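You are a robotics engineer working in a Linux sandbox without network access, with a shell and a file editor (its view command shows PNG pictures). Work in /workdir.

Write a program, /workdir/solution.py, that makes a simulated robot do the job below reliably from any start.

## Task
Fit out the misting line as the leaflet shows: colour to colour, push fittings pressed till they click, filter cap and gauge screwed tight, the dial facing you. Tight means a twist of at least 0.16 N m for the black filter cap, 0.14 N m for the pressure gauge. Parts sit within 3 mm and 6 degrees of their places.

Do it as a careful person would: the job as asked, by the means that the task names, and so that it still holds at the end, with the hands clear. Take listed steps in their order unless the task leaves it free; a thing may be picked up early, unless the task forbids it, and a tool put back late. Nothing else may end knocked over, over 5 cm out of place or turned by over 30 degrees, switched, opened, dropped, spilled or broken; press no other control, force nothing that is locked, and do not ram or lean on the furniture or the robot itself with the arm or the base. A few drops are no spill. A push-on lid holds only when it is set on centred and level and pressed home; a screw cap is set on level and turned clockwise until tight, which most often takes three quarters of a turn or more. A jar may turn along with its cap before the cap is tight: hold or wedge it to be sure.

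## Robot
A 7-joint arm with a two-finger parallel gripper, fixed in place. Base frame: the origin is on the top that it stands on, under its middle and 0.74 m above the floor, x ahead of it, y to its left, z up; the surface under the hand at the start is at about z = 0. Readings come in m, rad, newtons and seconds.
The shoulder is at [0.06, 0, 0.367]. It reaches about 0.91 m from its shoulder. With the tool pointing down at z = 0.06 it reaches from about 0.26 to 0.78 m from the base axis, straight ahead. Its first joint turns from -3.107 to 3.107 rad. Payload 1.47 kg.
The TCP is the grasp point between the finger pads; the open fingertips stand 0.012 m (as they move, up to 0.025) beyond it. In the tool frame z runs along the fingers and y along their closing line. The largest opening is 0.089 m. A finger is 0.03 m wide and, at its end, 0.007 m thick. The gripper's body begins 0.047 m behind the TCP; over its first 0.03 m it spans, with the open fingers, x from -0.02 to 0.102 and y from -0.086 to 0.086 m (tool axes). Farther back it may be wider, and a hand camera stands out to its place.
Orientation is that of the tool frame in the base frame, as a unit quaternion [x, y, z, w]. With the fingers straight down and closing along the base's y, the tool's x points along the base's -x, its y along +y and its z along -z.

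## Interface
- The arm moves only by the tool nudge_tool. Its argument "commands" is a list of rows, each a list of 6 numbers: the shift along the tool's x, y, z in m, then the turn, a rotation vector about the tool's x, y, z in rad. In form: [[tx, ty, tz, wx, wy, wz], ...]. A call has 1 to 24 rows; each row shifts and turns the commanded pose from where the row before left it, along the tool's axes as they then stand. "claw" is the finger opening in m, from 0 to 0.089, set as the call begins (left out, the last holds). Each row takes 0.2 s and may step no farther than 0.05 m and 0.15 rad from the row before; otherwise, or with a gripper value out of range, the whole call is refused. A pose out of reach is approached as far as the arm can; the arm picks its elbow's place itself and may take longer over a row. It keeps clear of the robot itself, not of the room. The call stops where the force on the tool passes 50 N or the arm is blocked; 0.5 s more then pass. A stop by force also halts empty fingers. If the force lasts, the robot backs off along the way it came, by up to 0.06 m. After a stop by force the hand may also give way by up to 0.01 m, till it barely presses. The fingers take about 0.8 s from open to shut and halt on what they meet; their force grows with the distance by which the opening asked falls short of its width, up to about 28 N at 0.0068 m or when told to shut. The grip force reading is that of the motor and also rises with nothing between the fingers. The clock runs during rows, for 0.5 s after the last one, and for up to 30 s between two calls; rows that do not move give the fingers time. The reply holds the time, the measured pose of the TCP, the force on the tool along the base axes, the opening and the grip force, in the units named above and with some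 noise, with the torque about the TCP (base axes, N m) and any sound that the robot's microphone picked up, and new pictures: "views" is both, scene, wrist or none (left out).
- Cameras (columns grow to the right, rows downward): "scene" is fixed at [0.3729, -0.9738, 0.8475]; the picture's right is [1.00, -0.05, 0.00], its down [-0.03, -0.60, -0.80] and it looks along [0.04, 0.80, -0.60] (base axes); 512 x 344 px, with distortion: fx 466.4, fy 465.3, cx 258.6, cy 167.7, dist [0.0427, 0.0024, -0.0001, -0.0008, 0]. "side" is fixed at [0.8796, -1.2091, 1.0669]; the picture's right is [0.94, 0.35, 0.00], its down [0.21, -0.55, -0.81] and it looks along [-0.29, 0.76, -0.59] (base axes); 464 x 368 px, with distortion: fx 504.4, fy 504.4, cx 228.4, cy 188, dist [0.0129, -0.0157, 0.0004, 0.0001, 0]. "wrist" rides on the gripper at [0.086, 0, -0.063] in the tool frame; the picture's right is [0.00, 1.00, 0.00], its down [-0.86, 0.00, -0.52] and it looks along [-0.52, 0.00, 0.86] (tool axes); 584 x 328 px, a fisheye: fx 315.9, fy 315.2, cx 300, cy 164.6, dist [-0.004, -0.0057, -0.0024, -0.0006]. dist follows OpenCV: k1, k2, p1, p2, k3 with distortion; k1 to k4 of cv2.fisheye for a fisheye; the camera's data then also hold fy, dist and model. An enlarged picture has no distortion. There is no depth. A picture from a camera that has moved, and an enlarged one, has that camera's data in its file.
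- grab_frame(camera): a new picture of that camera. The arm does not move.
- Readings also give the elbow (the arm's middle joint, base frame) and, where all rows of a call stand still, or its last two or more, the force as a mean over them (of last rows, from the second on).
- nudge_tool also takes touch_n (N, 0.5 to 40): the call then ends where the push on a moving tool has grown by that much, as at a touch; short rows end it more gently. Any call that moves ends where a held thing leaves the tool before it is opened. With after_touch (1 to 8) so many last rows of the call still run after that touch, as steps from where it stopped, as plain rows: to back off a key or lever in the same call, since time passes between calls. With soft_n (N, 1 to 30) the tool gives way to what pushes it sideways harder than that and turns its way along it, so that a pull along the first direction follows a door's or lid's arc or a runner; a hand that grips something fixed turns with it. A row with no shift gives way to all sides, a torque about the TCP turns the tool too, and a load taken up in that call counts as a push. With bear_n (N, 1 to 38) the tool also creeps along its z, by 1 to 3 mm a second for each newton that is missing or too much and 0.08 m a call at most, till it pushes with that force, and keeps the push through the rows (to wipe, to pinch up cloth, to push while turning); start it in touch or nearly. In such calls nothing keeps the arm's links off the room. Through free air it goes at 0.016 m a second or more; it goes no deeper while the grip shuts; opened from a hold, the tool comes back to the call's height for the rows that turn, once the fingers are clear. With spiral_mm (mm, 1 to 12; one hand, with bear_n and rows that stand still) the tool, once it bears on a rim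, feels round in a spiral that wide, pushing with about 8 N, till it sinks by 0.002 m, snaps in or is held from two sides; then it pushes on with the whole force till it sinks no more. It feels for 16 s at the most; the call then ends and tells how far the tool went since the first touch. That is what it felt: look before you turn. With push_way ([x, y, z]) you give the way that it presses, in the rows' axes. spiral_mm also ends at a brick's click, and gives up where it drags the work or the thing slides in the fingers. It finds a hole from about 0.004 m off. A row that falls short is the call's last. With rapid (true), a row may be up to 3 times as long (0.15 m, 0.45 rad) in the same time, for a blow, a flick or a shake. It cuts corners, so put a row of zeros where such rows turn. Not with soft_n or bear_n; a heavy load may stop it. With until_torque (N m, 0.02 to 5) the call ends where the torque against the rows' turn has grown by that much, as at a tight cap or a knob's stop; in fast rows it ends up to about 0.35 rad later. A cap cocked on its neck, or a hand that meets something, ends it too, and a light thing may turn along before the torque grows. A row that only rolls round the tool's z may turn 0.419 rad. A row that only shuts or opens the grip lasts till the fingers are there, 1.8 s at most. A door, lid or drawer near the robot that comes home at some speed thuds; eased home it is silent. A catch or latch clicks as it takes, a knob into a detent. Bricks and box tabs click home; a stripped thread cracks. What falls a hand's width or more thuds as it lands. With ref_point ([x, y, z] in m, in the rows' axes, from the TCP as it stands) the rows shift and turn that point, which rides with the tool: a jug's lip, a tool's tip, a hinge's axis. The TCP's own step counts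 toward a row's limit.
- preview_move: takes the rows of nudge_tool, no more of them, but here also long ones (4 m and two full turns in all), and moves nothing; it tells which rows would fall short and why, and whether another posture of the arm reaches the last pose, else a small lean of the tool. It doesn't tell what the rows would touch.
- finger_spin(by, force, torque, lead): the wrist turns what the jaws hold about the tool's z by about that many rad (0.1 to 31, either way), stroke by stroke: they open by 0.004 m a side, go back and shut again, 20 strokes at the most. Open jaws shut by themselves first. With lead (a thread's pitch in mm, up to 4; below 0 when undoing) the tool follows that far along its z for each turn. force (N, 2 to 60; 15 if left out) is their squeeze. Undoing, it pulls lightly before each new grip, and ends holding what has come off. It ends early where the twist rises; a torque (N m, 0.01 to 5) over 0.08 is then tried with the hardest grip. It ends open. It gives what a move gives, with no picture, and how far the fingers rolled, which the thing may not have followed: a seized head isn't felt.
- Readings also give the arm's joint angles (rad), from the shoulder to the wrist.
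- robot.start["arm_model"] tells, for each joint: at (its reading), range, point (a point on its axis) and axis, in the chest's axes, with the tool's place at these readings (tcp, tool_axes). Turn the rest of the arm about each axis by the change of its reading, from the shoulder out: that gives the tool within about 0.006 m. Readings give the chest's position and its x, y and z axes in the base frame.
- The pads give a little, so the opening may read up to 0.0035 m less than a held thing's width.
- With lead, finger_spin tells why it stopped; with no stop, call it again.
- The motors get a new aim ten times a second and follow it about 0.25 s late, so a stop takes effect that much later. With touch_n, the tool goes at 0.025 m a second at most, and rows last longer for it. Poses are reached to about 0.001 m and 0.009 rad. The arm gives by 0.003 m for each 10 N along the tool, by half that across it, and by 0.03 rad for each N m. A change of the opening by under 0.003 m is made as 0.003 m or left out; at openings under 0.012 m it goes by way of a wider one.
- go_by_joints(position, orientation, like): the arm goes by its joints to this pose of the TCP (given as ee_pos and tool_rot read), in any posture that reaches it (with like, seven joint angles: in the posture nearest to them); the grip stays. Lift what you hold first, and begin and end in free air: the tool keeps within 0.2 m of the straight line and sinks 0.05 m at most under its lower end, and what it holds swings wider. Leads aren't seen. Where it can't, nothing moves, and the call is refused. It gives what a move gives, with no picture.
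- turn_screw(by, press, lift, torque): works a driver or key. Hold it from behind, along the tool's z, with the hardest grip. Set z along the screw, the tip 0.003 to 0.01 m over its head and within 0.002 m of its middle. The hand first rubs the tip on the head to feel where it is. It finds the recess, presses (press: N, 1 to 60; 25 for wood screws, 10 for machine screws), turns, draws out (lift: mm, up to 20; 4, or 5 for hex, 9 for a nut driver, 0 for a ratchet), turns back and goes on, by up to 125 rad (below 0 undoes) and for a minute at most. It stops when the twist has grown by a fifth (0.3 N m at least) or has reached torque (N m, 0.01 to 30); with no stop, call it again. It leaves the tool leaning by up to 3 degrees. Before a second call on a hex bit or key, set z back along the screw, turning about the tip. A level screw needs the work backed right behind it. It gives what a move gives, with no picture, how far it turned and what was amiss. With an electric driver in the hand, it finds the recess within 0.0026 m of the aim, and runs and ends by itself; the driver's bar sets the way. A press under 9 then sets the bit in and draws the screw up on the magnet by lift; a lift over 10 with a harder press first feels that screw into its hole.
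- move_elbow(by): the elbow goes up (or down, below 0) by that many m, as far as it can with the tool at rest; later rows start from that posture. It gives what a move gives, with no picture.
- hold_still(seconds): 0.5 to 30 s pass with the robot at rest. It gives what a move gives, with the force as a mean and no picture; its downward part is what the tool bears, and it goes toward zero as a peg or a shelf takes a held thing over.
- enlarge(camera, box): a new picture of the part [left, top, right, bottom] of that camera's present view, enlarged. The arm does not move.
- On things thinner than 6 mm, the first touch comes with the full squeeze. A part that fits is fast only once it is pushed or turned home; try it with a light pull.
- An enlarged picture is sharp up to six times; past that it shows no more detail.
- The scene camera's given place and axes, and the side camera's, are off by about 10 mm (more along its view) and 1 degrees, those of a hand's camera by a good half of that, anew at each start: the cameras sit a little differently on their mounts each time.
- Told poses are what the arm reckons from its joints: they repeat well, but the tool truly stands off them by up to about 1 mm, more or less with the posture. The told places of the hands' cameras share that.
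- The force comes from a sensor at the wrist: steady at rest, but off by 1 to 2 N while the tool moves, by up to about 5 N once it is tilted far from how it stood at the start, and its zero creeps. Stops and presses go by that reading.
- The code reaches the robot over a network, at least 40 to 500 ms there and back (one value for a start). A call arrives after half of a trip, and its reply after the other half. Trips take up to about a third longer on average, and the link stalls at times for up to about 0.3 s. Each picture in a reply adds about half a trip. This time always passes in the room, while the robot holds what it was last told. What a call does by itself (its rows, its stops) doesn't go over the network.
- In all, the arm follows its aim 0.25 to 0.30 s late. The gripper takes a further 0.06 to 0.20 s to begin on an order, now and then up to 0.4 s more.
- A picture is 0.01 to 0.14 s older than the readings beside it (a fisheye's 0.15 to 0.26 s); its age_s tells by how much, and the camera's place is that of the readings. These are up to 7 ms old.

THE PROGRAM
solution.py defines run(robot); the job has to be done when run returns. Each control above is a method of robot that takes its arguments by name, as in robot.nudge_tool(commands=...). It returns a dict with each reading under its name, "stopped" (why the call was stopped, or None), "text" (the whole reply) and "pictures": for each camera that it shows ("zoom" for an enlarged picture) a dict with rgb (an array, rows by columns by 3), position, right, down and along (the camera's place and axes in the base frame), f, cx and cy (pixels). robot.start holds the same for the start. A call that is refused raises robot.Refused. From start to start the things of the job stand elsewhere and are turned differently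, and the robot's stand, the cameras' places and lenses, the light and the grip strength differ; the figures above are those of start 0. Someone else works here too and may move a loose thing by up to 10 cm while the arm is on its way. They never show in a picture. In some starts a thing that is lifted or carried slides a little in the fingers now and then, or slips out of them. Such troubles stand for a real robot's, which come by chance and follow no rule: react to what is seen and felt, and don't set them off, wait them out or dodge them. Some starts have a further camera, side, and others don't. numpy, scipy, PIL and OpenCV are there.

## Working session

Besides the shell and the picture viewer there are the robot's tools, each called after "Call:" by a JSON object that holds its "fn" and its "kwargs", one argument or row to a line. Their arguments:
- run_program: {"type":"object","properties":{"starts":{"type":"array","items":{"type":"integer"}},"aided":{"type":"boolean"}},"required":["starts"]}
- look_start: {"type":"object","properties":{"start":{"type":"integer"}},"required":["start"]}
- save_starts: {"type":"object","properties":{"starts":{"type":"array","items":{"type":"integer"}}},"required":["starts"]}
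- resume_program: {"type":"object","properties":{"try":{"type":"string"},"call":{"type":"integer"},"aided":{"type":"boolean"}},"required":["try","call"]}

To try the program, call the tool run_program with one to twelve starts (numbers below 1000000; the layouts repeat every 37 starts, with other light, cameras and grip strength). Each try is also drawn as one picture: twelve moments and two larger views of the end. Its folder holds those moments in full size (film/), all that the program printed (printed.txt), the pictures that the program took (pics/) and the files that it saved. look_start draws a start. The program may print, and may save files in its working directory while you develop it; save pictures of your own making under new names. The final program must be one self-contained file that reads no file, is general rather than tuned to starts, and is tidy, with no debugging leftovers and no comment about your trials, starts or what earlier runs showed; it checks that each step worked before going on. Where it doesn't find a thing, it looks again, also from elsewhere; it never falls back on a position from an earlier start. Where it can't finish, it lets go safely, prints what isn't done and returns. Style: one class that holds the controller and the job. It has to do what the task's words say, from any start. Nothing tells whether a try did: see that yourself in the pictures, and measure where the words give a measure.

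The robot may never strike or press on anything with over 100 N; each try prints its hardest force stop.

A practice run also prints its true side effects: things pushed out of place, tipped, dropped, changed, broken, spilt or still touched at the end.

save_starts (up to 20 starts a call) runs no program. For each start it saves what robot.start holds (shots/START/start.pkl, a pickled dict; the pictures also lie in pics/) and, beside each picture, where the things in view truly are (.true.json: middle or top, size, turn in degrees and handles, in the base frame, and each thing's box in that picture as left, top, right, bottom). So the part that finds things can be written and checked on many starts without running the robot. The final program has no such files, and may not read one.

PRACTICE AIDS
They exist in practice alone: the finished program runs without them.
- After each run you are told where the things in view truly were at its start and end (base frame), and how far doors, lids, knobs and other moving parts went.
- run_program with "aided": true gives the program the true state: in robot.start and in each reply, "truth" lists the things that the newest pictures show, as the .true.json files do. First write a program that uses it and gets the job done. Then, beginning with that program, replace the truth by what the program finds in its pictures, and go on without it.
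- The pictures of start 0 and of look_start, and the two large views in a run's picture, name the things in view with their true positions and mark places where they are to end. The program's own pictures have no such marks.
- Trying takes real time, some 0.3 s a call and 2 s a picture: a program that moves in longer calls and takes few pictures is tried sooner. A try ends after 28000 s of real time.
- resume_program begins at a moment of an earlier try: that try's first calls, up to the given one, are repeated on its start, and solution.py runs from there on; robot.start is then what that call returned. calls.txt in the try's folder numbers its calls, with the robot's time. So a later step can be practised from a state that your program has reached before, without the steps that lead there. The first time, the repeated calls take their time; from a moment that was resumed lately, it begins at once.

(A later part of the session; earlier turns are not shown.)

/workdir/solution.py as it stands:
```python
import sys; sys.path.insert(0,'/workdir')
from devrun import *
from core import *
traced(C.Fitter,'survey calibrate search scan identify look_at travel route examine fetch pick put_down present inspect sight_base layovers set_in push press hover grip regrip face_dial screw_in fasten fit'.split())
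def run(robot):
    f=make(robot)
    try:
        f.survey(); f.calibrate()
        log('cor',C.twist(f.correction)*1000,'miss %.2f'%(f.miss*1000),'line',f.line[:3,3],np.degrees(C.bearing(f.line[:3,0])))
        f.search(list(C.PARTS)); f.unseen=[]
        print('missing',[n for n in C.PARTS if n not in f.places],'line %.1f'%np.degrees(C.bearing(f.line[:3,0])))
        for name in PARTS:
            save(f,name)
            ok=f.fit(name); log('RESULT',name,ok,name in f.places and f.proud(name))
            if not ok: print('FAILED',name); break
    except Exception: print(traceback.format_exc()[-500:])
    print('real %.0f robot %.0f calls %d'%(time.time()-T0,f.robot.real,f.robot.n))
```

```bash
cd /workdir && wc -l src/*.py devrun.py solution.py && cat src/a_head.py src/b_solids.py src/c_models.py
```

```text
  104 src/a_head.py
  147 src/b_solids.py
  157 src/c_models.py
  353 src/d_vision.py
  151 src/e_robot.py
  131 src/f_grasps.py
  688 src/g_fitter.py
   71 devrun.py
   17 solution.py
 1819 total
"""Fit out the misting line in the order of the leaflet.

Every thing is modelled as a few turned or box-shaped solids. The models serve to
measure poses in enlarged wrist pictures and to keep the arm clear of the bench.
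Poses are 4 x 4 matrices in the base frame, lengths are metres unless marked mm.
"""
import itertools
from functools import lru_cache
from types import SimpleNamespace

import cv2
import numpy as np
from scipy.spatial import ConvexHull
from scipy.spatial.transform import Rotation

MM = 0.001
EAST, NORTH, UP = np.eye(3)


# ---------------------------------------------------------------- poses

def unit(v):
    return v / np.maximum(np.linalg.norm(v, axis=-1, keepdims=True), 1e-12)


def pose(rot=np.eye(3), pos=(0, 0, 0)):
    out = np.eye(4)
    out[:3, :3], out[:3, 3] = rot, pos
    return out


def shift(*pos):
    return pose(pos=np.ravel(pos))


def turn(rotvec):
    return pose(Rotation.from_rotvec(rotvec).as_matrix())


def screw(step):
    """The pose of three shifts and a rotation vector."""
    return shift(step[:3]) @ turn(step[3:])


def inverse(frame):
    return pose(frame[:3, :3].T, -frame[:3, 3] @ frame[:3, :3])


def carry(frame, points):
    return np.asarray(points) @ frame[:3, :3].T + frame[:3, 3]


def carry_each(frames, points):
    return points @ frames[:, :3, :3].transpose(0, 2, 1) + frames[:, None, :3, 3]


def level_pose(x, y, angle):
    return shift(x, y, 0) @ turn(angle * UP)


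def about(point, rotvec):
    """The motion that turns space about a point."""
    return shift(point) @ turn(rotvec) @ shift(-np.asarray(point))


def twist(frame):
    """The inverse of screw."""
    return np.r_[frame[:3, 3], Rotation.from_matrix(frame[:3, :3]).as_rotvec()]


def aimed(z, x_hint, pos=(0, 0, 0)):
    """A pose with the given z axis and its x axis as near to x_hint as can be."""
    z = unit(np.asarray(z, float))
    x = x_hint - z * (z @ x_hint)
    x = unit(x if np.linalg.norm(x) > 1e-6 else np.cross(z, np.roll(x_hint, 1)))
    return pose(np.c_[x, np.cross(z, x), z], pos)


def heading(angle):
    return np.array([np.cos(angle), np.sin(angle), 0])


def bearing(v):
    return np.arctan2(v[1], v[0])


def angle_between(a, b):
    return np.arccos(np.clip(a @ b, -1, 1))


def wrap(angle):
    return (angle + np.pi) % (2 * np.pi) - np.pi


def ramp(value, low, high):
    return np.clip((value - low) / (high - low), 0, 1)


def spaced(low, high, step):
    """The middles of equal pieces of an interval, none longer than step."""
    count = max(1, int(np.ceil(abs(high - low) / step)))
    return low + (high - low) * (np.arange(count) + 0.5) / count


# ---------------------------------------------------------------- solids

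CELL = 0.2 * MM


def lathe(profile, frame=np.eye(4), step=2.0):
    """A turned solid. Rows: height and radius in mm, paint of the band that follows."""
    section = np.array([row[:2] for row in profile], float) * MM
    low, high, radius = section[:, 0].min(), section[:, 0].max(), section[:, 1].max()
    corner = np.array([low, -radius]) - 6 * MM
    size = np.ceil((np.array([high, radius]) + 6 * MM - corner) / CELL).astype(int)
    inside = np.zeros(size, np.uint8)
    for side in (1, -1):
        polygon = ((section * [1, side] - corner) / CELL)[:, ::-1]
        cv2.fillPoly(inside, [np.round(polygon * 16).astype(np.int32)], 1, shift=4)
    field = cv2.distanceTransform(1 - inside, cv2.DIST_L2, 5) - cv2.distanceTransform(inside, cv2.DIST_L2, 5)

    def circle(height, r, pitch):
        angles = spaced(0, 2 * np.pi, min(0.5, pitch * MM / max(r, 1e-4)))
        out = np.c_[np.cos(angles), np.sin(angles), 0 * angles]
        return out * r + height * UP, out

    edges, skin = [], []
    for i, (height, r) in enumerate(section):
        if r > 0:
            points, out = circle(height, r, step)
            edges.append(np.c_[points, np.cross(UP, out)])
        if i + 1 < len(section):
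            run = section[i + 1] - section[i]
            along = unit(run)
            for t in spaced(0, 1, 1.3 * step * MM / np.linalg.norm(run)):
                points, out = circle(*(section[i] + t * run), 1.3 * step)
                paint = np.full(len(points), PAINTS.index(profile[i][2]))
                skin.append(np.c_[points, out * along[0] - UP * along[1], paint])
    return bounded(SimpleNamespace(frame=frame, section=section, corner=corner, field=field * CELL, step=step * MM,
                                   middle=(low + high) / 2 * UP, half=np.array([radius, radius, (high - low) / 2]),
                                   edges=np.vstack(edges), skin=np.vstack(skin)))


def block(low, high, paint="any", frame=np.eye(4), step=10.0):
    """A box between two corners given in mm."""
    low, high = np.minimum(low, high) * MM, np.maximum(low, high) * MM
    edges, skin = [], []
    for axis in range(3):
        others = [(axis + 1) % 3, (axis + 2) % 3]
        for a, b in itertools.product(*[(low[k], high[k]) for k in others]):
            edges += [np.r_[np.roll([t, a, b], axis), np.eye(3)[axis]] for t in spaced(low[axis], high[axis], step * MM)]
        grid = list(itertools.product(*[spaced(low[k], high[k], step * MM) for k in others]))
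        for level, sign in ((low[axis], -1), (high[axis], 1)):
            skin += [np.r_[np.roll([level, a, b], axis), sign * np.eye(3)[axis], PAINTS.index(paint)] for a, b in grid]
    return bounded(SimpleNamespace(frame=frame, section=None, middle=(low + high) / 2, half=(high - low) / 2,
                                   edges=np.array(edges), skin=np.array(skin)))


def placed(shape, frame):
    """A shape, which is a list of solids, moved to a pose."""
    return [bounded(SimpleNamespace(**{**vars(solid), "frame": frame @ solid.frame})) for solid in shape]


def bounded(solid):
    """The solid with the corners of its bounding box in the frame that it is placed in."""
    middle, extent = carry(solid.frame, solid.middle), abs(solid.frame[:3, :3]) @ solid.half
    solid.bounds = np.array([middle - extent, middle + extent])
    return solid


def distance(shape, points, reach=0.1):
    """Signed distance of points from a shape, exact enough up to reach."""
    flat = points.reshape(-1, 3)
    nearest, columns = np.full(len(flat), reach), flat.T.copy()
    bounds = np.reshape([solid.bounds for solid in shape], (-1, 2, 3)) + [[-reach], [reach]]
    for index in np.flatnonzero(((bounds[:, 0] < columns.max(1)) & (bounds[:, 1] > columns.min(1))).all(1)):
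        solid, (low, high) = shape[index], bounds[index]
        near = np.flatnonzero((columns[2] < high[2]) & (columns[0] > low[0]) & (columns[0] < high[0])
                              & (columns[1] > low[1]) & (columns[1] < high[1]) & (columns[2] > low[2]))
        if not len(near):
            continue
        local = (flat[near] - solid.frame[:3, 3]) @ solid.frame[:3, :3]
        over = abs(local - solid.middle) - solid.half
        if solid.section is None:
            gap = np.linalg.norm(np.maximum(over, 0), axis=1) + np.minimum(over.max(1), 0)
        else:
            radial = np.hypot(local[:, 0], local[:, 1])
            cell = np.round((np.c_[local[:, 2], radial] - solid.corner) / CELL).astype(int)
            cell = np.clip(cell, 0, np.array(solid.field.shape) - 1)
            hull = np.hypot(np.maximum(radial - solid.half[0], 0), np.maximum(over[:, 2], 0))
            gap = solid.field[cell[:, 0], cell[:, 1]]
            gap = np.where(hull > 0, np.maximum(gap, hull), gap)
        nearest[near] = np.minimum(nearest[near], gap)
    return nearest.reshape(points.shape[:-1])


# A line of sight is probed finely where it leaves a thing, and again where it passes the hand.
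SIGHT_STEPS = np.cumsum(np.minimum(0.7 * 1.15 ** np.arange(36), 9)) * MM
HAND_STEPS = np.arange(50, 135, 7) * MM


def in_sight(points, eye, screens):
    """Which points can be seen from eye past the screening solids."""
    if not len(points):
        return np.zeros(0, bool)
    rays = eye - points
    length = np.linalg.norm(rays, axis=1)[:, None]
    steps = np.minimum(SIGHT_STEPS, length - 0.03) / length
    if length.min() > SIGHT_STEPS[-1]:
        steps = np.c_[steps, 1 - HAND_STEPS / length]
    return distance(screens, points[:, None] + rays[:, None] * steps[..., None], MM).min(1) > -0.35 * MM


def outline(shape, eye, screens=()):
    """Points and tangents of the shape's edges and limbs that can be seen from eye."""
    rows = []
    for solid in shape:
        found = [solid.edges]
        if solid.section is not None:
            local = carry(inverse(solid.frame), eye)
            for (z0, r0), (z1, r1) in zip(solid.section, solid.section[1:]):
                if z1 - z0 < 1.5 * MM:
                    continue
                cosine = (r0 + (r1 - r0) / (z1 - z0) * (local[2] - z0)) / max(np.hypot(*local[:2]), 1e-9)
                for side in (1, -1) if abs(cosine) < 1 else ():
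                    out = heading(bearing(local) + side * np.arccos(cosine))
                    first, last = out * r0 + z0 * UP, out * r1 + z1 * UP
                    t = spaced(0, 1, 0.7 * solid.step / (z1 - z0))[:, None]
                    found.append(np.c_[first + t * (last - first), np.tile(unit(last - first), (len(t), 1))])
        found = np.vstack(found)
        rows.append(np.c_[carry(solid.frame, found[:, :3]), found[:, 3:] @ solid.frame[:3, :3].T])
    rows = np.vstack(rows)
    rows = rows[in_sight(rows[:, :3], eye, list(shape) + list(screens))]
    return rows[:, :3], rows[:, 3:]


def surface(shape, eye, screens=(), most=400):
    """Points, paints and apparent areas of the shape's faces that can be seen from eye."""
    rows = np.vstack([np.c_[carry(s.frame, s.skin[:, :3]), s.skin[:, 3:6] @ s.frame[:3, :3].T, s.skin[:, 6]]
                      for s in shape])
    facing = (unit(eye - rows[:, :3]) * rows[:, 3:6]).sum(1)
    keep = np.flatnonzero((facing > 0.15) & (rows[:, 6] != PAINTS.index("any")))
    keep = keep[np.unique(np.linspace(0, len(keep) - 1, most).astype(int))] if len(keep) else keep
    keep = keep[in_sight(rows[keep, :3], eye, list(shape) + list(screens))]
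    return rows[keep, :3], rows[keep, 6].astype(int), facing[keep]


def hull_points(shape):
    return np.vstack([carry(s.frame, np.vstack([s.skin[:, :3], s.edges[:, :3]])) for s in shape])


# ---------------------------------------------------------------- the things

PAINTS = ("any", "blue", "yellow", "green", "red", "orange", "brass", "black", "grey", "white")
COLOURS, RISER_LENGTHS = ("blue", "yellow", "green"), (74, 94, 114)
ALONG_X = turn(np.pi / 2 * NORTH)


def riser(c, length):
    top = length - 11
    return [lathe([(0, 0, c), (0, 5, c), (1, 6, c), (13, 6, c), (13, 9, c), (18, 9, c), (19, 8, c), (19, 7, c),
                   (top - 5, 7, c), (top - 4, 8.5, c), (top - 1, 8.5, c), (top, 7.5, c), (top, 5, c),
                   (length - 1, 5, c), (length, 4, c), (length, 0, c)])]


def valve(c):
    k = "black"
    return [lathe([(10, 0, k), (10, 5.3, k), (1.2, 5.3, k), (0, 6.5, k), (0, 10.5, k), (11.5, 10.5, c), (11.5, 11, c),
                   (13.5, 13, c), (26, 13, c), (28, 11, c), (28, 4, k), (36, 4, k), (37, 3, k), (37, 0, k)])]


def nozzle(c):
    w = "white"
    return [lathe([(10, 0, "any"), (10, 4.3, "any"), (1.2, 4.3, c), (0, 5.5, c), (0, 9, c), (16, 9, c), (21, 3, c),
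                   (21, 1.5, "any"), (26, 1.5, w), (26, 2, w), (29, 7.5, w), (31, 7.5, w), (31, 0, w)], step=1.5)]


def port(paint, top):
    return [lathe([(top - 15, 0, "any"), (top - 15, 11.5, paint), (top, 11.5, paint), (top, 7.5, paint),
                   (top - 1.2, 6.3, "any"), (top - 13, 6.3, "any"), (top - 13, 0, "any")], step=1.5)]


SHAPES = {
    "screen": [lathe([(0, 0, "orange"), (0, 14, "orange"), (1, 15, "orange"), (9, 15, "orange"), (9, 14.2, "grey"),
                      (57, 14.2, "orange"), (57, 15, "orange"), (65, 15, "orange"), (66, 14, "orange"),
                      (66, 0, "orange")], step=2.5)],
    "cap": [lathe([(27, 0, "black"), (27, 24, "black"), (0, 24, "black"), (0, 28, "black"), (31, 28, "black"),
                   (32, 27, "black"), (32, 0, "black")], step=3)],
    "gauge": [lathe([(0, 0, "brass"), (0, 5, "brass"), (1, 6, "brass"), (12, 6, "brass"), (12, 8.8, "brass"),
                     (20, 8.8, "brass"), (20, 5, "brass"), (27, 5, "brass"), (27, 0, "brass")], step=1.5),
              lathe([(-9, 0, "white"), (-9, 19, "any"), (-9, 22, "black"), (7, 22, "black"), (9, 20, "black"),
                     (9, 0, "black")], shift(0, 0, 48 * MM) @ ALONG_X, 2.5)],
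    "knob": [lathe([(12, 0, "any"), (12, 4.8, "any"), (1.2, 4.8, "red"), (0, 6, "red"), (0, 11, "red"),
                    (13.5, 11, "red"), (13.5, 18.2, "red"), (23, 18.2, "red"), (25, 16, "red"), (25, 0, "red")])],
    "bung": [lathe([(0, 0, "white"), (0, 5, "white"), (1, 6, "white"), (12, 6, "white"), (12, 10, "white"),
                    (13, 11, "white"), (25, 11, "white"), (26, 10, "white"), (26, 0, "white")], step=1.5)],
}
for colour, length in zip(COLOURS, RISER_LENGTHS):
    SHAPES.update({colour + " riser": riser(colour, length), colour + " valve": valve(colour),
                   colour + " nozzle": nozzle(colour)})

# The line's frame: origin on the bench under the blue port, x towards the bung, y towards the leaflet.
BOWL_X, TAP_X, GAUGE_X, BUNG_X, PORT_PITCH, PORT_TOP = -195, -130, -65, 160, 55, 66
PORTS = {"bowl": BOWL_X, "tap": TAP_X, "brass port": GAUGE_X, "blue port": 0, "yellow port": PORT_PITCH,
         "green port": 2 * PORT_PITCH, "grey port": BUNG_X}
SHAPES.update({paint + " port": port(paint, PORT_TOP) for paint in COLOURS + ("brass", "grey")})
SHAPES["tap"] = [lathe([(17, 0, "any"), (17, 15, "brass"), (57, 15, "brass"), (58, 14, "brass"), (58, 4.5, "brass"),
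                        (68, 4.5, "brass"), (69, 3.5, "brass"), (69, 0, "brass")], step=1.5)]
SHAPES["bowl"] = [lathe([(12, 0, "any"), (12, 28, "grey"), (63, 28, "grey"), (63, 23.5, "grey"), (75, 23.5, "grey"),
                         (75, 17.5, "grey"), (73, 15.5, "any"), (22, 15.5, "any"), (22, 0, "any")])]


def rod(x0, x1, radius, paint):
    return lathe([(x0, 0, paint), (x0, radius, paint), (x1, radius, paint), (x1, 0, paint)],
                 shift(0, 0, 32 * MM) @ ALONG_X, 5)


PIPE = [rod(-172, 176, 13.5, "grey"), rod(176, 190, 16, "black"), rod(-257, -222, 9, "brass")]
CLAMPS = [solid for x in (-97, 27.5, 135) for solid in (rod(x - 5, x + 5, 16, "black"),
                                                      block((x - 5, -19, 12), (x + 5, 19, 34), "black"))]
BOARD = block((-250, -42, 0), (195, 42, 12), step=20)
LINE = PIPE + CLAMPS + [BOARD]

# The leaflet's frame: origin at the middle of its foot, y towards its back.
SHEET = turn(-0.47 * EAST)
LEAFLET = [block((-212, -2, 0), (212, 40, 299), frame=SHEET, step=20), block((-212, 40, 0), (212, 195, 70), step=50)]
HOLDER, HOLDER_FLOOR = [block((-70, -28, 0), (150, 28, 22))], 9 * MM
# Kept clear, in the line's frame: the bung's stand past the bowl and the wall behind the leaflet.
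SURROUNDS = [block((-357, -57, 0), (-303, -3, 21)), block((-1500, 470, 0), (1500, 600, 1500), step=500)]


def part(x, seat, rest, rim, base, paint, bands, lead=0):
    """A part's place on the line, in mm: its foot when home, when set in lightly and when it meets its base.

    bands are where it is pinched (low, high, radius, cost); lead is the pitch of its thread, if it has one.
    """
    return SimpleNamespace(seat=shift(x * MM, 0, seat * MM), rest=(rest - seat) * MM, travel=(rim - seat) * MM,
                           base=base, paint=paint, bands=bands, lead=lead * MM)


PARTS = {
    "screen": part(BOWL_X, 22, 22, 75, "bowl", "orange", [(57, 65, 15, 0)]),
    "cap": part(BOWL_X, 63, 72, 88, "bowl", "black", [(8, 31, 28.5, 0)], 3),
    "gauge": part(GAUGE_X, 54, 58, PORT_TOP, "brass port", "black", [(48, 48, 22, 0), (12, 20, 8.8, 1)], 1.33),
    "knob": part(TAP_X, 58, 59, 69, "tap", "red", [(13.5, 23, 18.5, 0)]),
    "bung": part(BUNG_X, 54, 57, PORT_TOP, "grey port", "white", [(13, 25, 11.3, 0)]),
}
LINES = [(c, i * PORT_PITCH, n, PORT_TOP - 13 + n) for i, (c, n) in enumerate(zip(COLOURS, RISER_LENGTHS))]
PARTS.update({c + " riser": part(x, top - n, top - n + 3, PORT_TOP, c + " port", c, [(n - 40, n - 17, 7, 0)])
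              for c, x, n, top in LINES})
PARTS.update({c + " valve": part(x, top - 11, top - 8, top, c + " riser", c, [(13.5, 26, 13, 0)])
              for c, x, n, top in LINES})
PARTS.update({c + " nozzle": part(x, top + 17, top + 20, top + 26, c + " valve", c, [(0, 16, 9, 0)])
              for c, x, n, top in LINES})


def middle_of(name):
    return SHAPES[name][-1].bounds.mean(0)


def length_of(name):
    return SHAPES[name][-1].bounds[1, 2]


def centre_of(name, frame):
    return carry(frame, length_of(name) / 2 * UP)


def top_of(name, frame):
    return carry(frame, length_of(name) * UP)


def slack_of(name):
    """How far a resting part may be off its guessed pose: shifts and turns in the base frame."""
    return [3 * MM, 3 * MM, 3 * MM, 0.1, 0.1, 0.2] if name == "gauge" else [3 * MM, 3 * MM, 0.3 * MM, 0.01, 0.01, 0.2]


def lowest(name, frame):
    return carry(frame, hull_points(SHAPES[name]))[:, 2].min()


def rest_slopes(name):
    """The angles of a turned part's axis over the floor when it lies on a flank."""
    section = SHAPES[name][0].section
    corners = section[ConvexHull(section).vertices]
    slopes = {0.0}
    for first, last in zip(corners, np.roll(corners, -1, 0)):
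        run = (last - first) * np.sign(last - first)[0]
        feet = sorted(([first, last] - np.array([length_of(name) / 2, 0])) @ unit(run))
        if run[0] > 5 * MM and min(first[1], last[1]) > 0 and feet[0] < 3 * MM and feet[1] > -3 * MM:
            slopes.add(round(bearing(run), 1) and bearing(run))
    return slopes


@lru_cache(None)
def rest_poses(name, floor):
    """The ways in which a part can rest on a floor, with its middle over the origin."""
    turns = [aimed(heading(angle) + np.tan(slope) * UP, UP) for slope in ([0] if name == "gauge" else rest_slopes(name))
             for angle in spaced(0, 2 * np.pi, 0.011 / length_of(name))]
    if name == "gauge":
        turns += [rot @ turn(np.pi * UP) for rot in turns]
    else:
        turns += [np.eye(4)] + ([] if name == "screen" else [turn(np.pi * EAST)])
    frames = [rot @ shift(-middle_of(name)) for rot in turns]
    frames = [shift(0, 0, floor - lowest(name, frame)) @ frame for frame in frames]
    return frames + ([shift(0, 0, HOLDER_FLOOR)] if "riser" in name else [])
```

```bash
cd /workdir && cat src/d_vision.py
```

```text
# ---------------------------------------------------------------- pictures

WOOD = np.array([1.0, 0.82, 0.65])


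def told_frame(picture):
    rot = Rotation.from_matrix(np.c_[picture["right"], picture["down"], picture["along"]]).as_matrix()
    return pose(rot, picture["position"])


def make_view(picture, correction=np.eye(4), balance=1):
    """A picture with its corrected camera pose; balance is the gain that makes the bench look like WOOD."""
    told = told_frame(picture)
    return SimpleNamespace(told=told, frame=told @ correction, rgb=np.asarray(picture["rgb"], np.float32),
                           focal=np.array([picture["f"], picture.get("fy", picture["f"])]),
                           centre=np.array([picture["cx"], picture["cy"]]), balance=balance, cache={},
                           fisheye=picture["dist"] if picture.get("model") == "fisheye" else None)


def project(view, points):
    local = (points - view.frame[:3, 3]) @ view.frame[:3, :3]
    if view.fisheye is None:
        flat = local[..., :2] / np.maximum(local[..., 2:], 1e-3)
    else:
        angle = np.arctan2(np.hypot(local[..., :1], local[..., 1:2]), local[..., 2:])
        flat = unit(local[..., :2]) * angle * np.polyval([*view.fisheye[::-1], 1], angle ** 2)
    return flat * view.focal + view.centre


def on_level(view, pixels, height):
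    """Where the rays through pixels meet a level plane."""
    flat = (np.asarray(pixels, float) - view.centre) / view.focal
    if view.fisheye is not None:
        angle = bent = np.linalg.norm(flat, axis=-1, keepdims=True)
        for _ in range(5):
            angle = bent / np.polyval([*view.fisheye[::-1], 1], angle ** 2)
        flat = unit(flat) * np.tan(angle)
    rays = np.concatenate([flat, np.ones_like(flat[..., :1])], -1) @ view.frame[:3, :3].T
    return view.frame[:3, 3] + rays * (height - view.frame[2, 3]) / np.minimum(rays[..., 2:], -1e-3)


def framed(view, pixels, border=3):
    return ((pixels >= border) & (pixels < np.array(view.rgb.shape[1::-1]) - border)).all(-1)


def pixels_per_metre(view, point):
    return view.focal[0] / np.linalg.norm(point - view.frame[:3, 3])


def sample(image, pixels):
    pixels = pixels.astype(np.float32)
    return cv2.remap(image, pixels[..., 0], pixels[..., 1], cv2.INTER_LINEAR, borderMode=cv2.BORDER_REPLICATE)


def blurred(view, sigma):
    sigma = 2 ** (round(2 * np.log2(max(sigma, 1))) / 2)
    if sigma not in view.cache:
        view.cache[sigma] = cv2.GaussianBlur(view.rgb, (0, 0), sigma)
    return view.cache[sigma]


def white_balance(images):
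    """Gains from the bench, the commonest warm colour in the pictures."""
    rgb = np.vstack([image[::4, ::4].reshape(-1, 3) for image in images])
    warm = rgb[(rgb[:, 0] > 60) & (rgb[:, 0] < 235) & (rgb[:, 0] > 1.2 * rgb[:, 2])]
    if len(warm) < 0.1 * len(rgb):
        warm = rgb[rgb[:, 0] > 30]
    gain = WOOD / np.median(warm / warm[:, :1], axis=0)
    return (gain / gain.mean()).astype(np.float32)


def paint_maps(view):
    """For each of PAINTS, how well each pixel agrees with it, from 0 to 1."""
    if "paints" not in view.cache:
        raw = blurred(view, 1)
        kept = ramp(raw.max(2, keepdims=True), 255, 240)
        hue, sat, value = cv2.split(cv2.cvtColor(raw * (1 + kept * (view.balance - 1)), cv2.COLOR_RGB2HSV))
        sat = sat * value / (value + 6)
        bench = value[(abs(hue - 30) < 15) & (sat > 0.15) & (sat < 0.55)]
        light = value / (np.median(bench) if bench.size > 0.03 * value.size else 140)

        def hues(low, high, soft):
            return ramp(abs((hue - (low + high) / 2 + 180) % 360 - 180), (high - low) / 2 + soft, (high - low) / 2)

        warm = hues(10, 50, 25)
        plain = warm * ramp(sat, 0.26, 0.13) + (1 - warm) * ramp(sat, 0.42, 0.28)
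        maps = dict(
            any=np.ones_like(hue),
            blue=hues(200, 232, 12) * ramp(sat, 0.25, 0.42),
            yellow=hues(42, 66, 6) * np.maximum(ramp(sat, 0.35, 0.52), ramp(hue, 45, 52) * ramp(sat, 0.22, 0.35)),
            green=hues(105, 155, 20) * ramp(sat, 0.15, 0.3),
            red=hues(-15, 7, 6) * ramp(sat, 0.25, 0.42),
            orange=hues(14, 25, 5) * ramp(sat, 0.42, 0.58),
            brass=hues(33, 58, 6) * ramp(sat, 0.45, 0.62),
            black=np.maximum(plain * np.interp(light, (0.6, 0.9, 1.3, 1.7), (1, 0.55, 0.45, 0)), ramp(light, 0.25, 0.15)),
            grey=np.maximum(plain, 0.6 * ramp(sat, 0.35, 0.25)) * ramp(light, 0.15, 0.3),
            white=plain * ramp(light, 0.5, 0.9))
        view.cache["paints"] = np.stack([maps[paint] for paint in PAINTS]).astype(np.float32)
    return view.cache["paints"]


def edge_normals(view, points, tangents):
    pixels = project(view, points)
    along = unit(project(view, points + 1e-5 * tangents) - pixels)
    return pixels, along[:, ::-1] * [1, -1]


def match_edges(view, points, tangents, reach):
    """For model edge points, the nearby picture edge: its pixel, the edge normal and a weight."""
    pixels, normals = edge_normals(view, points, tangents)
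    pitch = max(0.5, reach * pixels_per_metre(view, points.mean(0)) / 10)
    offsets = np.arange(-17, 18) * pitch
    line = pixels[:, None] + normals[:, None] * offsets[:, None]
    image, sideways = blurred(view, 0.8 * pitch), 2 * max(pitch, 1) * (normals[:, ::-1] * [1, -1])[:, None]
    profile = sum(sample(image, line + k * sideways) for k in (-1, 0, 1)) / 3
    slope = np.linalg.norm(profile[:, 2:] - profile[:, :-2], axis=2) / min(pitch, 1)
    peak = (slope[:, 1:-1] > slope[:, :-2]) & (slope[:, 1:-1] >= slope[:, 2:])
    strength = slope[:, 1:-1] ** 2 / (slope[:, 1:-1] ** 2 + 12 ** 2)
    merit = peak * strength * slope[:, 1:-1] ** 0.3 * np.exp(-0.5 * (offsets[2:-2] / (7 * pitch)) ** 2)
    rows, best = np.arange(len(points)), merit.argmax(1)
    before, at, after = (slope[rows, best + k] for k in range(3))
    offset = offsets[best + 2] + pitch * np.clip(0.5 * (before - after) / np.minimum(before - 2 * at + after, -1e-6), -1, 1)
    weight = (peak * strength)[rows, best] * framed(view, pixels)
    return pixels + normals * offset[:, None], normals, weight


def misses(view, points, matches):
    """How far model points lie off their matched edges, in metres at the thing."""
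    pixels, normals, _ = matches
    return ((project(view, points) - pixels) * normals).sum(1) / pixels_per_metre(view, points.mean(0))


def robust_solve(residuals, weights, spread, offset, scale):
    """Parameters that minimise robust residuals under a Gaussian prior centred on -offset."""
    x, free = np.zeros(len(spread)), np.flatnonzero(spread)
    base = residuals(x)
    jacobian = np.stack([(residuals(1e-6 * np.eye(len(x))[k]) - base) / 1e-6 for k in free], 1)
    prior = 1 / np.asarray(spread)[free] ** 2
    for _ in range(6):
        w = weights / (1 + ((base + jacobian @ x[free]) / scale) ** 2) ** 2 / (0.5 * MM) ** 2
        x[free] = -np.linalg.solve(jacobian.T @ (jacobian * w[:, None]) + np.diag(prior),
                                   jacobian.T @ (w * base) + prior * offset[free])
    return x


def refine(shape, frame, sights, spread, axes=None, reaches=(2.2, 1.6, 1.2, 0.9, 0.6, 0.4, 0.3)):
    """Fit a shape's pose to the edges in sights, which are pairs of a view and what screens it.

    spread is the expected error of the first guess: three shifts and three turns in the pose axes.
    Returns the pose and the share of the outline that the pictures support.
    """
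    axes = shift(frame[:3, 3]) if axes is None else axes
    to_axes, total, support = inverse(axes), np.zeros(6), 0.0
    for reach in np.array(reaches) * MM:
        solids, terms = placed(shape, frame), []
        for view, screens in sights:
            points, tangents = outline(solids, view.frame[:3, 3], screens)
            keep = framed(view, project(view, points))
            if keep.sum() >= 8:
                terms.append((view, points[keep], match_edges(view, points[keep], tangents[keep], reach)))
        if not terms:
            return frame, 0.0

        def residuals(x):
            motion = axes @ screw(x) @ to_axes
            return np.concatenate([misses(view, carry(motion, points), found) for view, points, found in terms])

        weights = np.concatenate([found[2] for _, _, found in terms])
        step = robust_solve(residuals, weights, np.array(spread, float), total, reach)
        frame, total = axes @ screw(step) @ to_axes @ frame, total + step
        support = np.mean(np.minimum(2 * weights, 1) * (abs(residuals(step)) < max(0.35 * MM, reach / 2)))
    return frame, support


def edge_maps(view, sigma):
    """For each of eight directions, how clearly each pixel lies on an edge that faces that way, from 0 to 1."""
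    sigma = 2 ** (round(2 * np.log2(max(sigma, 1))) / 2)
    if ("edges", sigma) not in view.cache:
        dx, dy = (cv2.Sobel(blurred(view, sigma), -1, 1 - k, k, scale=0.3 * sigma) for k in (0, 1))
        even, odd = (dx * dx - dy * dy).sum(2), (2 * dx * dy).sum(2)
        maps = np.array([np.maximum(even * np.cos(a) + odd * np.sin(a), 0) for a in np.arange(8) * np.pi / 4], np.float32)
        view.cache["edges", sigma] = maps / (np.hypot(even, odd) + 25 ** 2)
    return view.cache["edges", sigma]


def probes_of(solids, view, screens):
    """What a picture should show of solids: pixels, map numbers and signed weights, for paints and for edges.

    share is the part of their outline that the screens leave in sight.
    """
    eye = view.frame[:3, 3]
    points, paints, areas = surface(solids, eye, screens, 260)
    rim, tangents = outline(solids, eye)
    seen = np.flatnonzero(in_sight(rim, eye, screens))
    if min(len(points), len(seen)) < 8:
        return None
    weights, share = areas / np.sqrt(np.bincount(paints, areas)[paints]), len(seen) / len(rim)
    rim, tangents = rim[seen[::1 + len(seen) // 120]], tangents[seen[::1 + len(seen) // 120]]
    across = 1.6 * MM * unit(np.cross(tangents, rim - eye))
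    halo = np.vstack([rim + across, rim - across])
    depth = np.linspace(-1, 1, 41)[:, None] * 2 * max(np.linalg.norm(s.half) for s in solids)
    halo = halo[distance(solids, halo[:, None] + unit(halo - eye)[:, None] * depth, 2 * MM).min(1) > 0.8 * MM]
    inner, outer = project(view, points), project(view, halo)
    beside = paints[np.linalg.norm(outer[:, None] - inner, axis=2).argmin(1)] if len(halo) else paints[:0]
    pixels, normals = edge_normals(view, rim, tangents)
    return SimpleNamespace(
        share=share,
        paints=(np.vstack([inner, outer]), np.r_[paints, beside],
                np.r_[weights / weights.sum(), np.full(len(halo), -0.6 / max(len(halo), 1))]),
        edges=(pixels, np.round(bearing(normals.T) * 8 / np.pi).astype(int) % 8, np.full(len(rim), 1 / len(rim))))


def probe_scores(view, maps, probes, slides=np.zeros((1, 2))):
    """How well the maps agree with the probes when these are slid by each of slides."""
    pixels, numbers, weights = probes
    at = np.round(pixels + slides[:, None]).astype(int)
    seen = framed(view, at, 0)
    at = at * seen[..., None]
    return (maps[numbers, at[..., 1], at[..., 0]] * seen) @ weights


def slide_search(shape, frame, view, screens, radius):
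    """Slide a guessed pose across the picture, by up to radius, to where paints and edges agree best."""
    probes = probes_of(placed(shape, frame), view, screens)
    if probes is None:
        return -1.0, np.zeros(2)
    scale, best, coarse = pixels_per_metre(view, frame[:3, 3]), np.zeros(2), max(radius / 14, MM)
    for span, pitch in ((radius, coarse), (coarse, 0.3 * MM)):
        steps = np.arange(-(span // pitch), span // pitch + 1) * pitch * scale
        slides = best + np.stack(np.meshgrid(steps, steps), -1).reshape(-1, 2)
        scores = (0.4 * probe_scores(view, paint_maps(view), probes.paints, slides)
                  + 0.6 * probe_scores(view, edge_maps(view, max(pitch, 0.8 * MM) / 2 * scale), probes.edges, slides))
        best = slides[np.argmax(scores - 1e-5 * np.linalg.norm(slides - best, axis=1))]
    return scores.max() * probes.share ** 0.2, best


def best_fit(shape, guesses, view, screens, radius, spread, axes=None, walls=()):
    """The best of guessed poses once slid across the picture and refined, with its merit from 0 to 1.

    Without axes the shape rests on something and slides level; with them it slides across the line of sight.
    Poses that reach into the walls are left out, and those that hide much of the shape rank lower.
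    """
    middle, points, tries = shape[-1].bounds.mean(0), hull_points(shape)[::7], []
    for guess in guesses:
        score, slide = slide_search(shape, guess, view, screens, radius)
        point = carry(guess, middle)
        if axes is None:
            move = on_level(view, project(view, point) + slide, point[2]) - point
        else:
            move = view.frame[:3, :2] @ (slide / view.focal) * ((point - view.frame[:3, 3]) @ view.frame[:3, 2])
        if distance(walls, carry(guess, points) + move, MM).min() > -4 * MM:
            tries.append((score, shift(move) @ guess))
    tries.sort(key=lambda entry: -entry[0])
    best = SimpleNamespace(merit=0.0, rank=0.0, frame=guesses[0])
    for score, guess in tries[:5]:
        if score > max(0.1, tries[0][0] - 0.15):
            pivot = pose(np.eye(3) if axes is None else axes[:3, :3], carry(guess, middle))
            frame, support = refine(shape, guess, [(view, screens)], spread, pivot)
            probes = probes_of(placed(shape, frame), view, screens)
            if probes:
                paint = max(0, probe_scores(view, paint_maps(view), probes.paints)[0])
                merit = np.sqrt(support * (0.2 + 0.8 * paint))
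                if merit * probes.share ** 0.2 > best.rank:
                    best = SimpleNamespace(merit=merit, rank=merit * probes.share ** 0.2, frame=frame, paint=paint, support=support)
    return best


def covered(view, solids):
    """The mask of the pixels that the solids cover."""
    mask = np.zeros(view.rgb.shape[:2], np.uint8)
    for solid in solids:
        points = carry(solid.frame, solid.edges[:, :3])
        points = points[(points - view.frame[:3, 3]) @ view.frame[:3, 2] > 0.01]
        if len(points) > 2:
            cv2.fillConvexPoly(mask, cv2.convexHull(project(view, points).round().astype(np.int32)), 1)
    return cv2.dilate(mask, np.ones((3, 3), np.uint8)) > 0


def spots(view, paint, size, ignored):
    """Pixels at the middle of patches of a paint, about size across, outside the ignored pixels; best first."""
    shown = paint_maps(view)[PAINTS.index(paint)] * ~ignored
    sigma = 0.3 * size * view.focal[0] / view.frame[2, 3]
    blob = cv2.GaussianBlur(shown, (0, 0), sigma) - cv2.GaussianBlur(shown, (0, 0), 2.5 * sigma)
    window = np.ones((int(3 * sigma) | 1,) * 2, np.uint8)
    rows, columns = np.nonzero((blob == cv2.dilate(blob, window)) & (blob > 0.1))
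    pixels = np.c_[columns, rows][np.argsort(-blob[rows, columns])]
    return pixels[np.linalg.norm(on_level(view, pixels, 0)[:, :2], axis=1) < 1]


def agreement(views, frames, points, paints, weights):
    """For each of frames, how well weighted points in that frame show their paints in the views."""
    world = carry_each(frames, points)
    shown, seen = 0, 0
    for view in views:
        at = project(view, world).round().astype(int)
        inside = framed(view, at, 0)
        at = at * inside[..., None]
        inside &= ~view.hidden[at[..., 1], at[..., 0]]
        shown, seen = shown + paint_maps(view)[paints, at[..., 1], at[..., 0]] * inside, seen + inside
    return (shown / np.maximum(seen, 1)) @ weights


def find_line(views):
    """The line's rough pose, from a blue and a green spot with the rest of the line about them, or None."""
    frames = []
    for view in views:
        blue, green = (on_level(view, spots(view, c, 0.02, view.hidden)[:12], PORT_TOP * MM) for c in ("blue", "green"))
        frames += [level_pose(*b[:2], bearing(g - b) + swing) for b in blue for g in green
                   if abs(np.linalg.norm(g - b) - 2 * PORT_PITCH * MM) < 0.012 for swing in (-0.03, 0, 0.03)]
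    if not frames:
        return None
    marks = [(x + dx, dy, z, paint) for x, z, paint in (
        (0, PORT_TOP, "blue"), (PORT_PITCH, PORT_TOP, "yellow"), (2 * PORT_PITCH, PORT_TOP, "green"),
        (BUNG_X, PORT_TOP, "grey"), (GAUGE_X, PORT_TOP, "brass"), (TAP_X, 58, "brass"), (BOWL_X + 15, 70, "grey"),
        (-32, 45, "grey"), (82, 45, "grey")) for dx, dy in ((8, 0), (-8, 0), (0, 8), (0, -8))]
    points, paints = np.array([m[:3] for m in marks]) * MM, np.array([PAINTS.index(m[3]) for m in marks])
    scores = np.max([agreement([view], np.array(frames), points, paints, np.full(len(marks), 1 / len(marks)))
                     for view in views], axis=0)
    return frames[scores.argmax()] if scores.max() > 0.45 else None


def find_leaflet(views, line):
    """The pose of the leaflet behind the line, from its white margin."""
    across, up = spaced(-0.2, 0.2, 0.02), spaced(0.01, 0.14, 0.02)
    points = np.vstack([[(x, 0, inset) for x in across] + [(s * (0.21 - inset), 0, z) for z in up for s in (1, -1)]
                        for inset in (0.006, -0.006)])
    weights = np.repeat([1, -1], len(points) // 2) / len(points) * 2
    points, best = carry(SHEET, points), line @ shift(0, 0.25, 0)
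    for pitch, count in ((0.008, 22), (0.002, 5)):
        steps = np.arange(-count, count + 1) * pitch
        frames = np.array([best @ level_pose(x, y, 5 * angle) for x in steps for y in steps
                           for angle in steps[count - 4:count + 5]])
        scores = agreement(views, frames, points, PAINTS.index("white"), weights)
        best = frames[scores.argmax()]
    return best


def camera_correction(sightings, line):
    """The camera's true pose in its told frame, and the line's pose, from pixels of known points of the line."""
    def residuals(x):
        errors = []
        for view, point, pixel in sightings:
            view.frame, point = view.told @ screw(x[:6]), carry(line @ screw(x[6:]), point)
            errors.append((project(view, point) - pixel) / pixels_per_metre(view, point))
        return np.concatenate(errors)

    x, spread = np.zeros(12), np.array([6 * MM] * 3 + [0.02] * 3 + [0.02, 0.02, MM, 0, 0, 0.1])
    for scale in (8 * MM, 2 * MM, 0.6 * MM):
        x = x + robust_solve(lambda step: residuals(x + step), np.ones(2 * len(sightings)), spread, x, scale)
    return screw(x[:6]), line @ screw(x[6:]), np.median(abs(residuals(x)))
```

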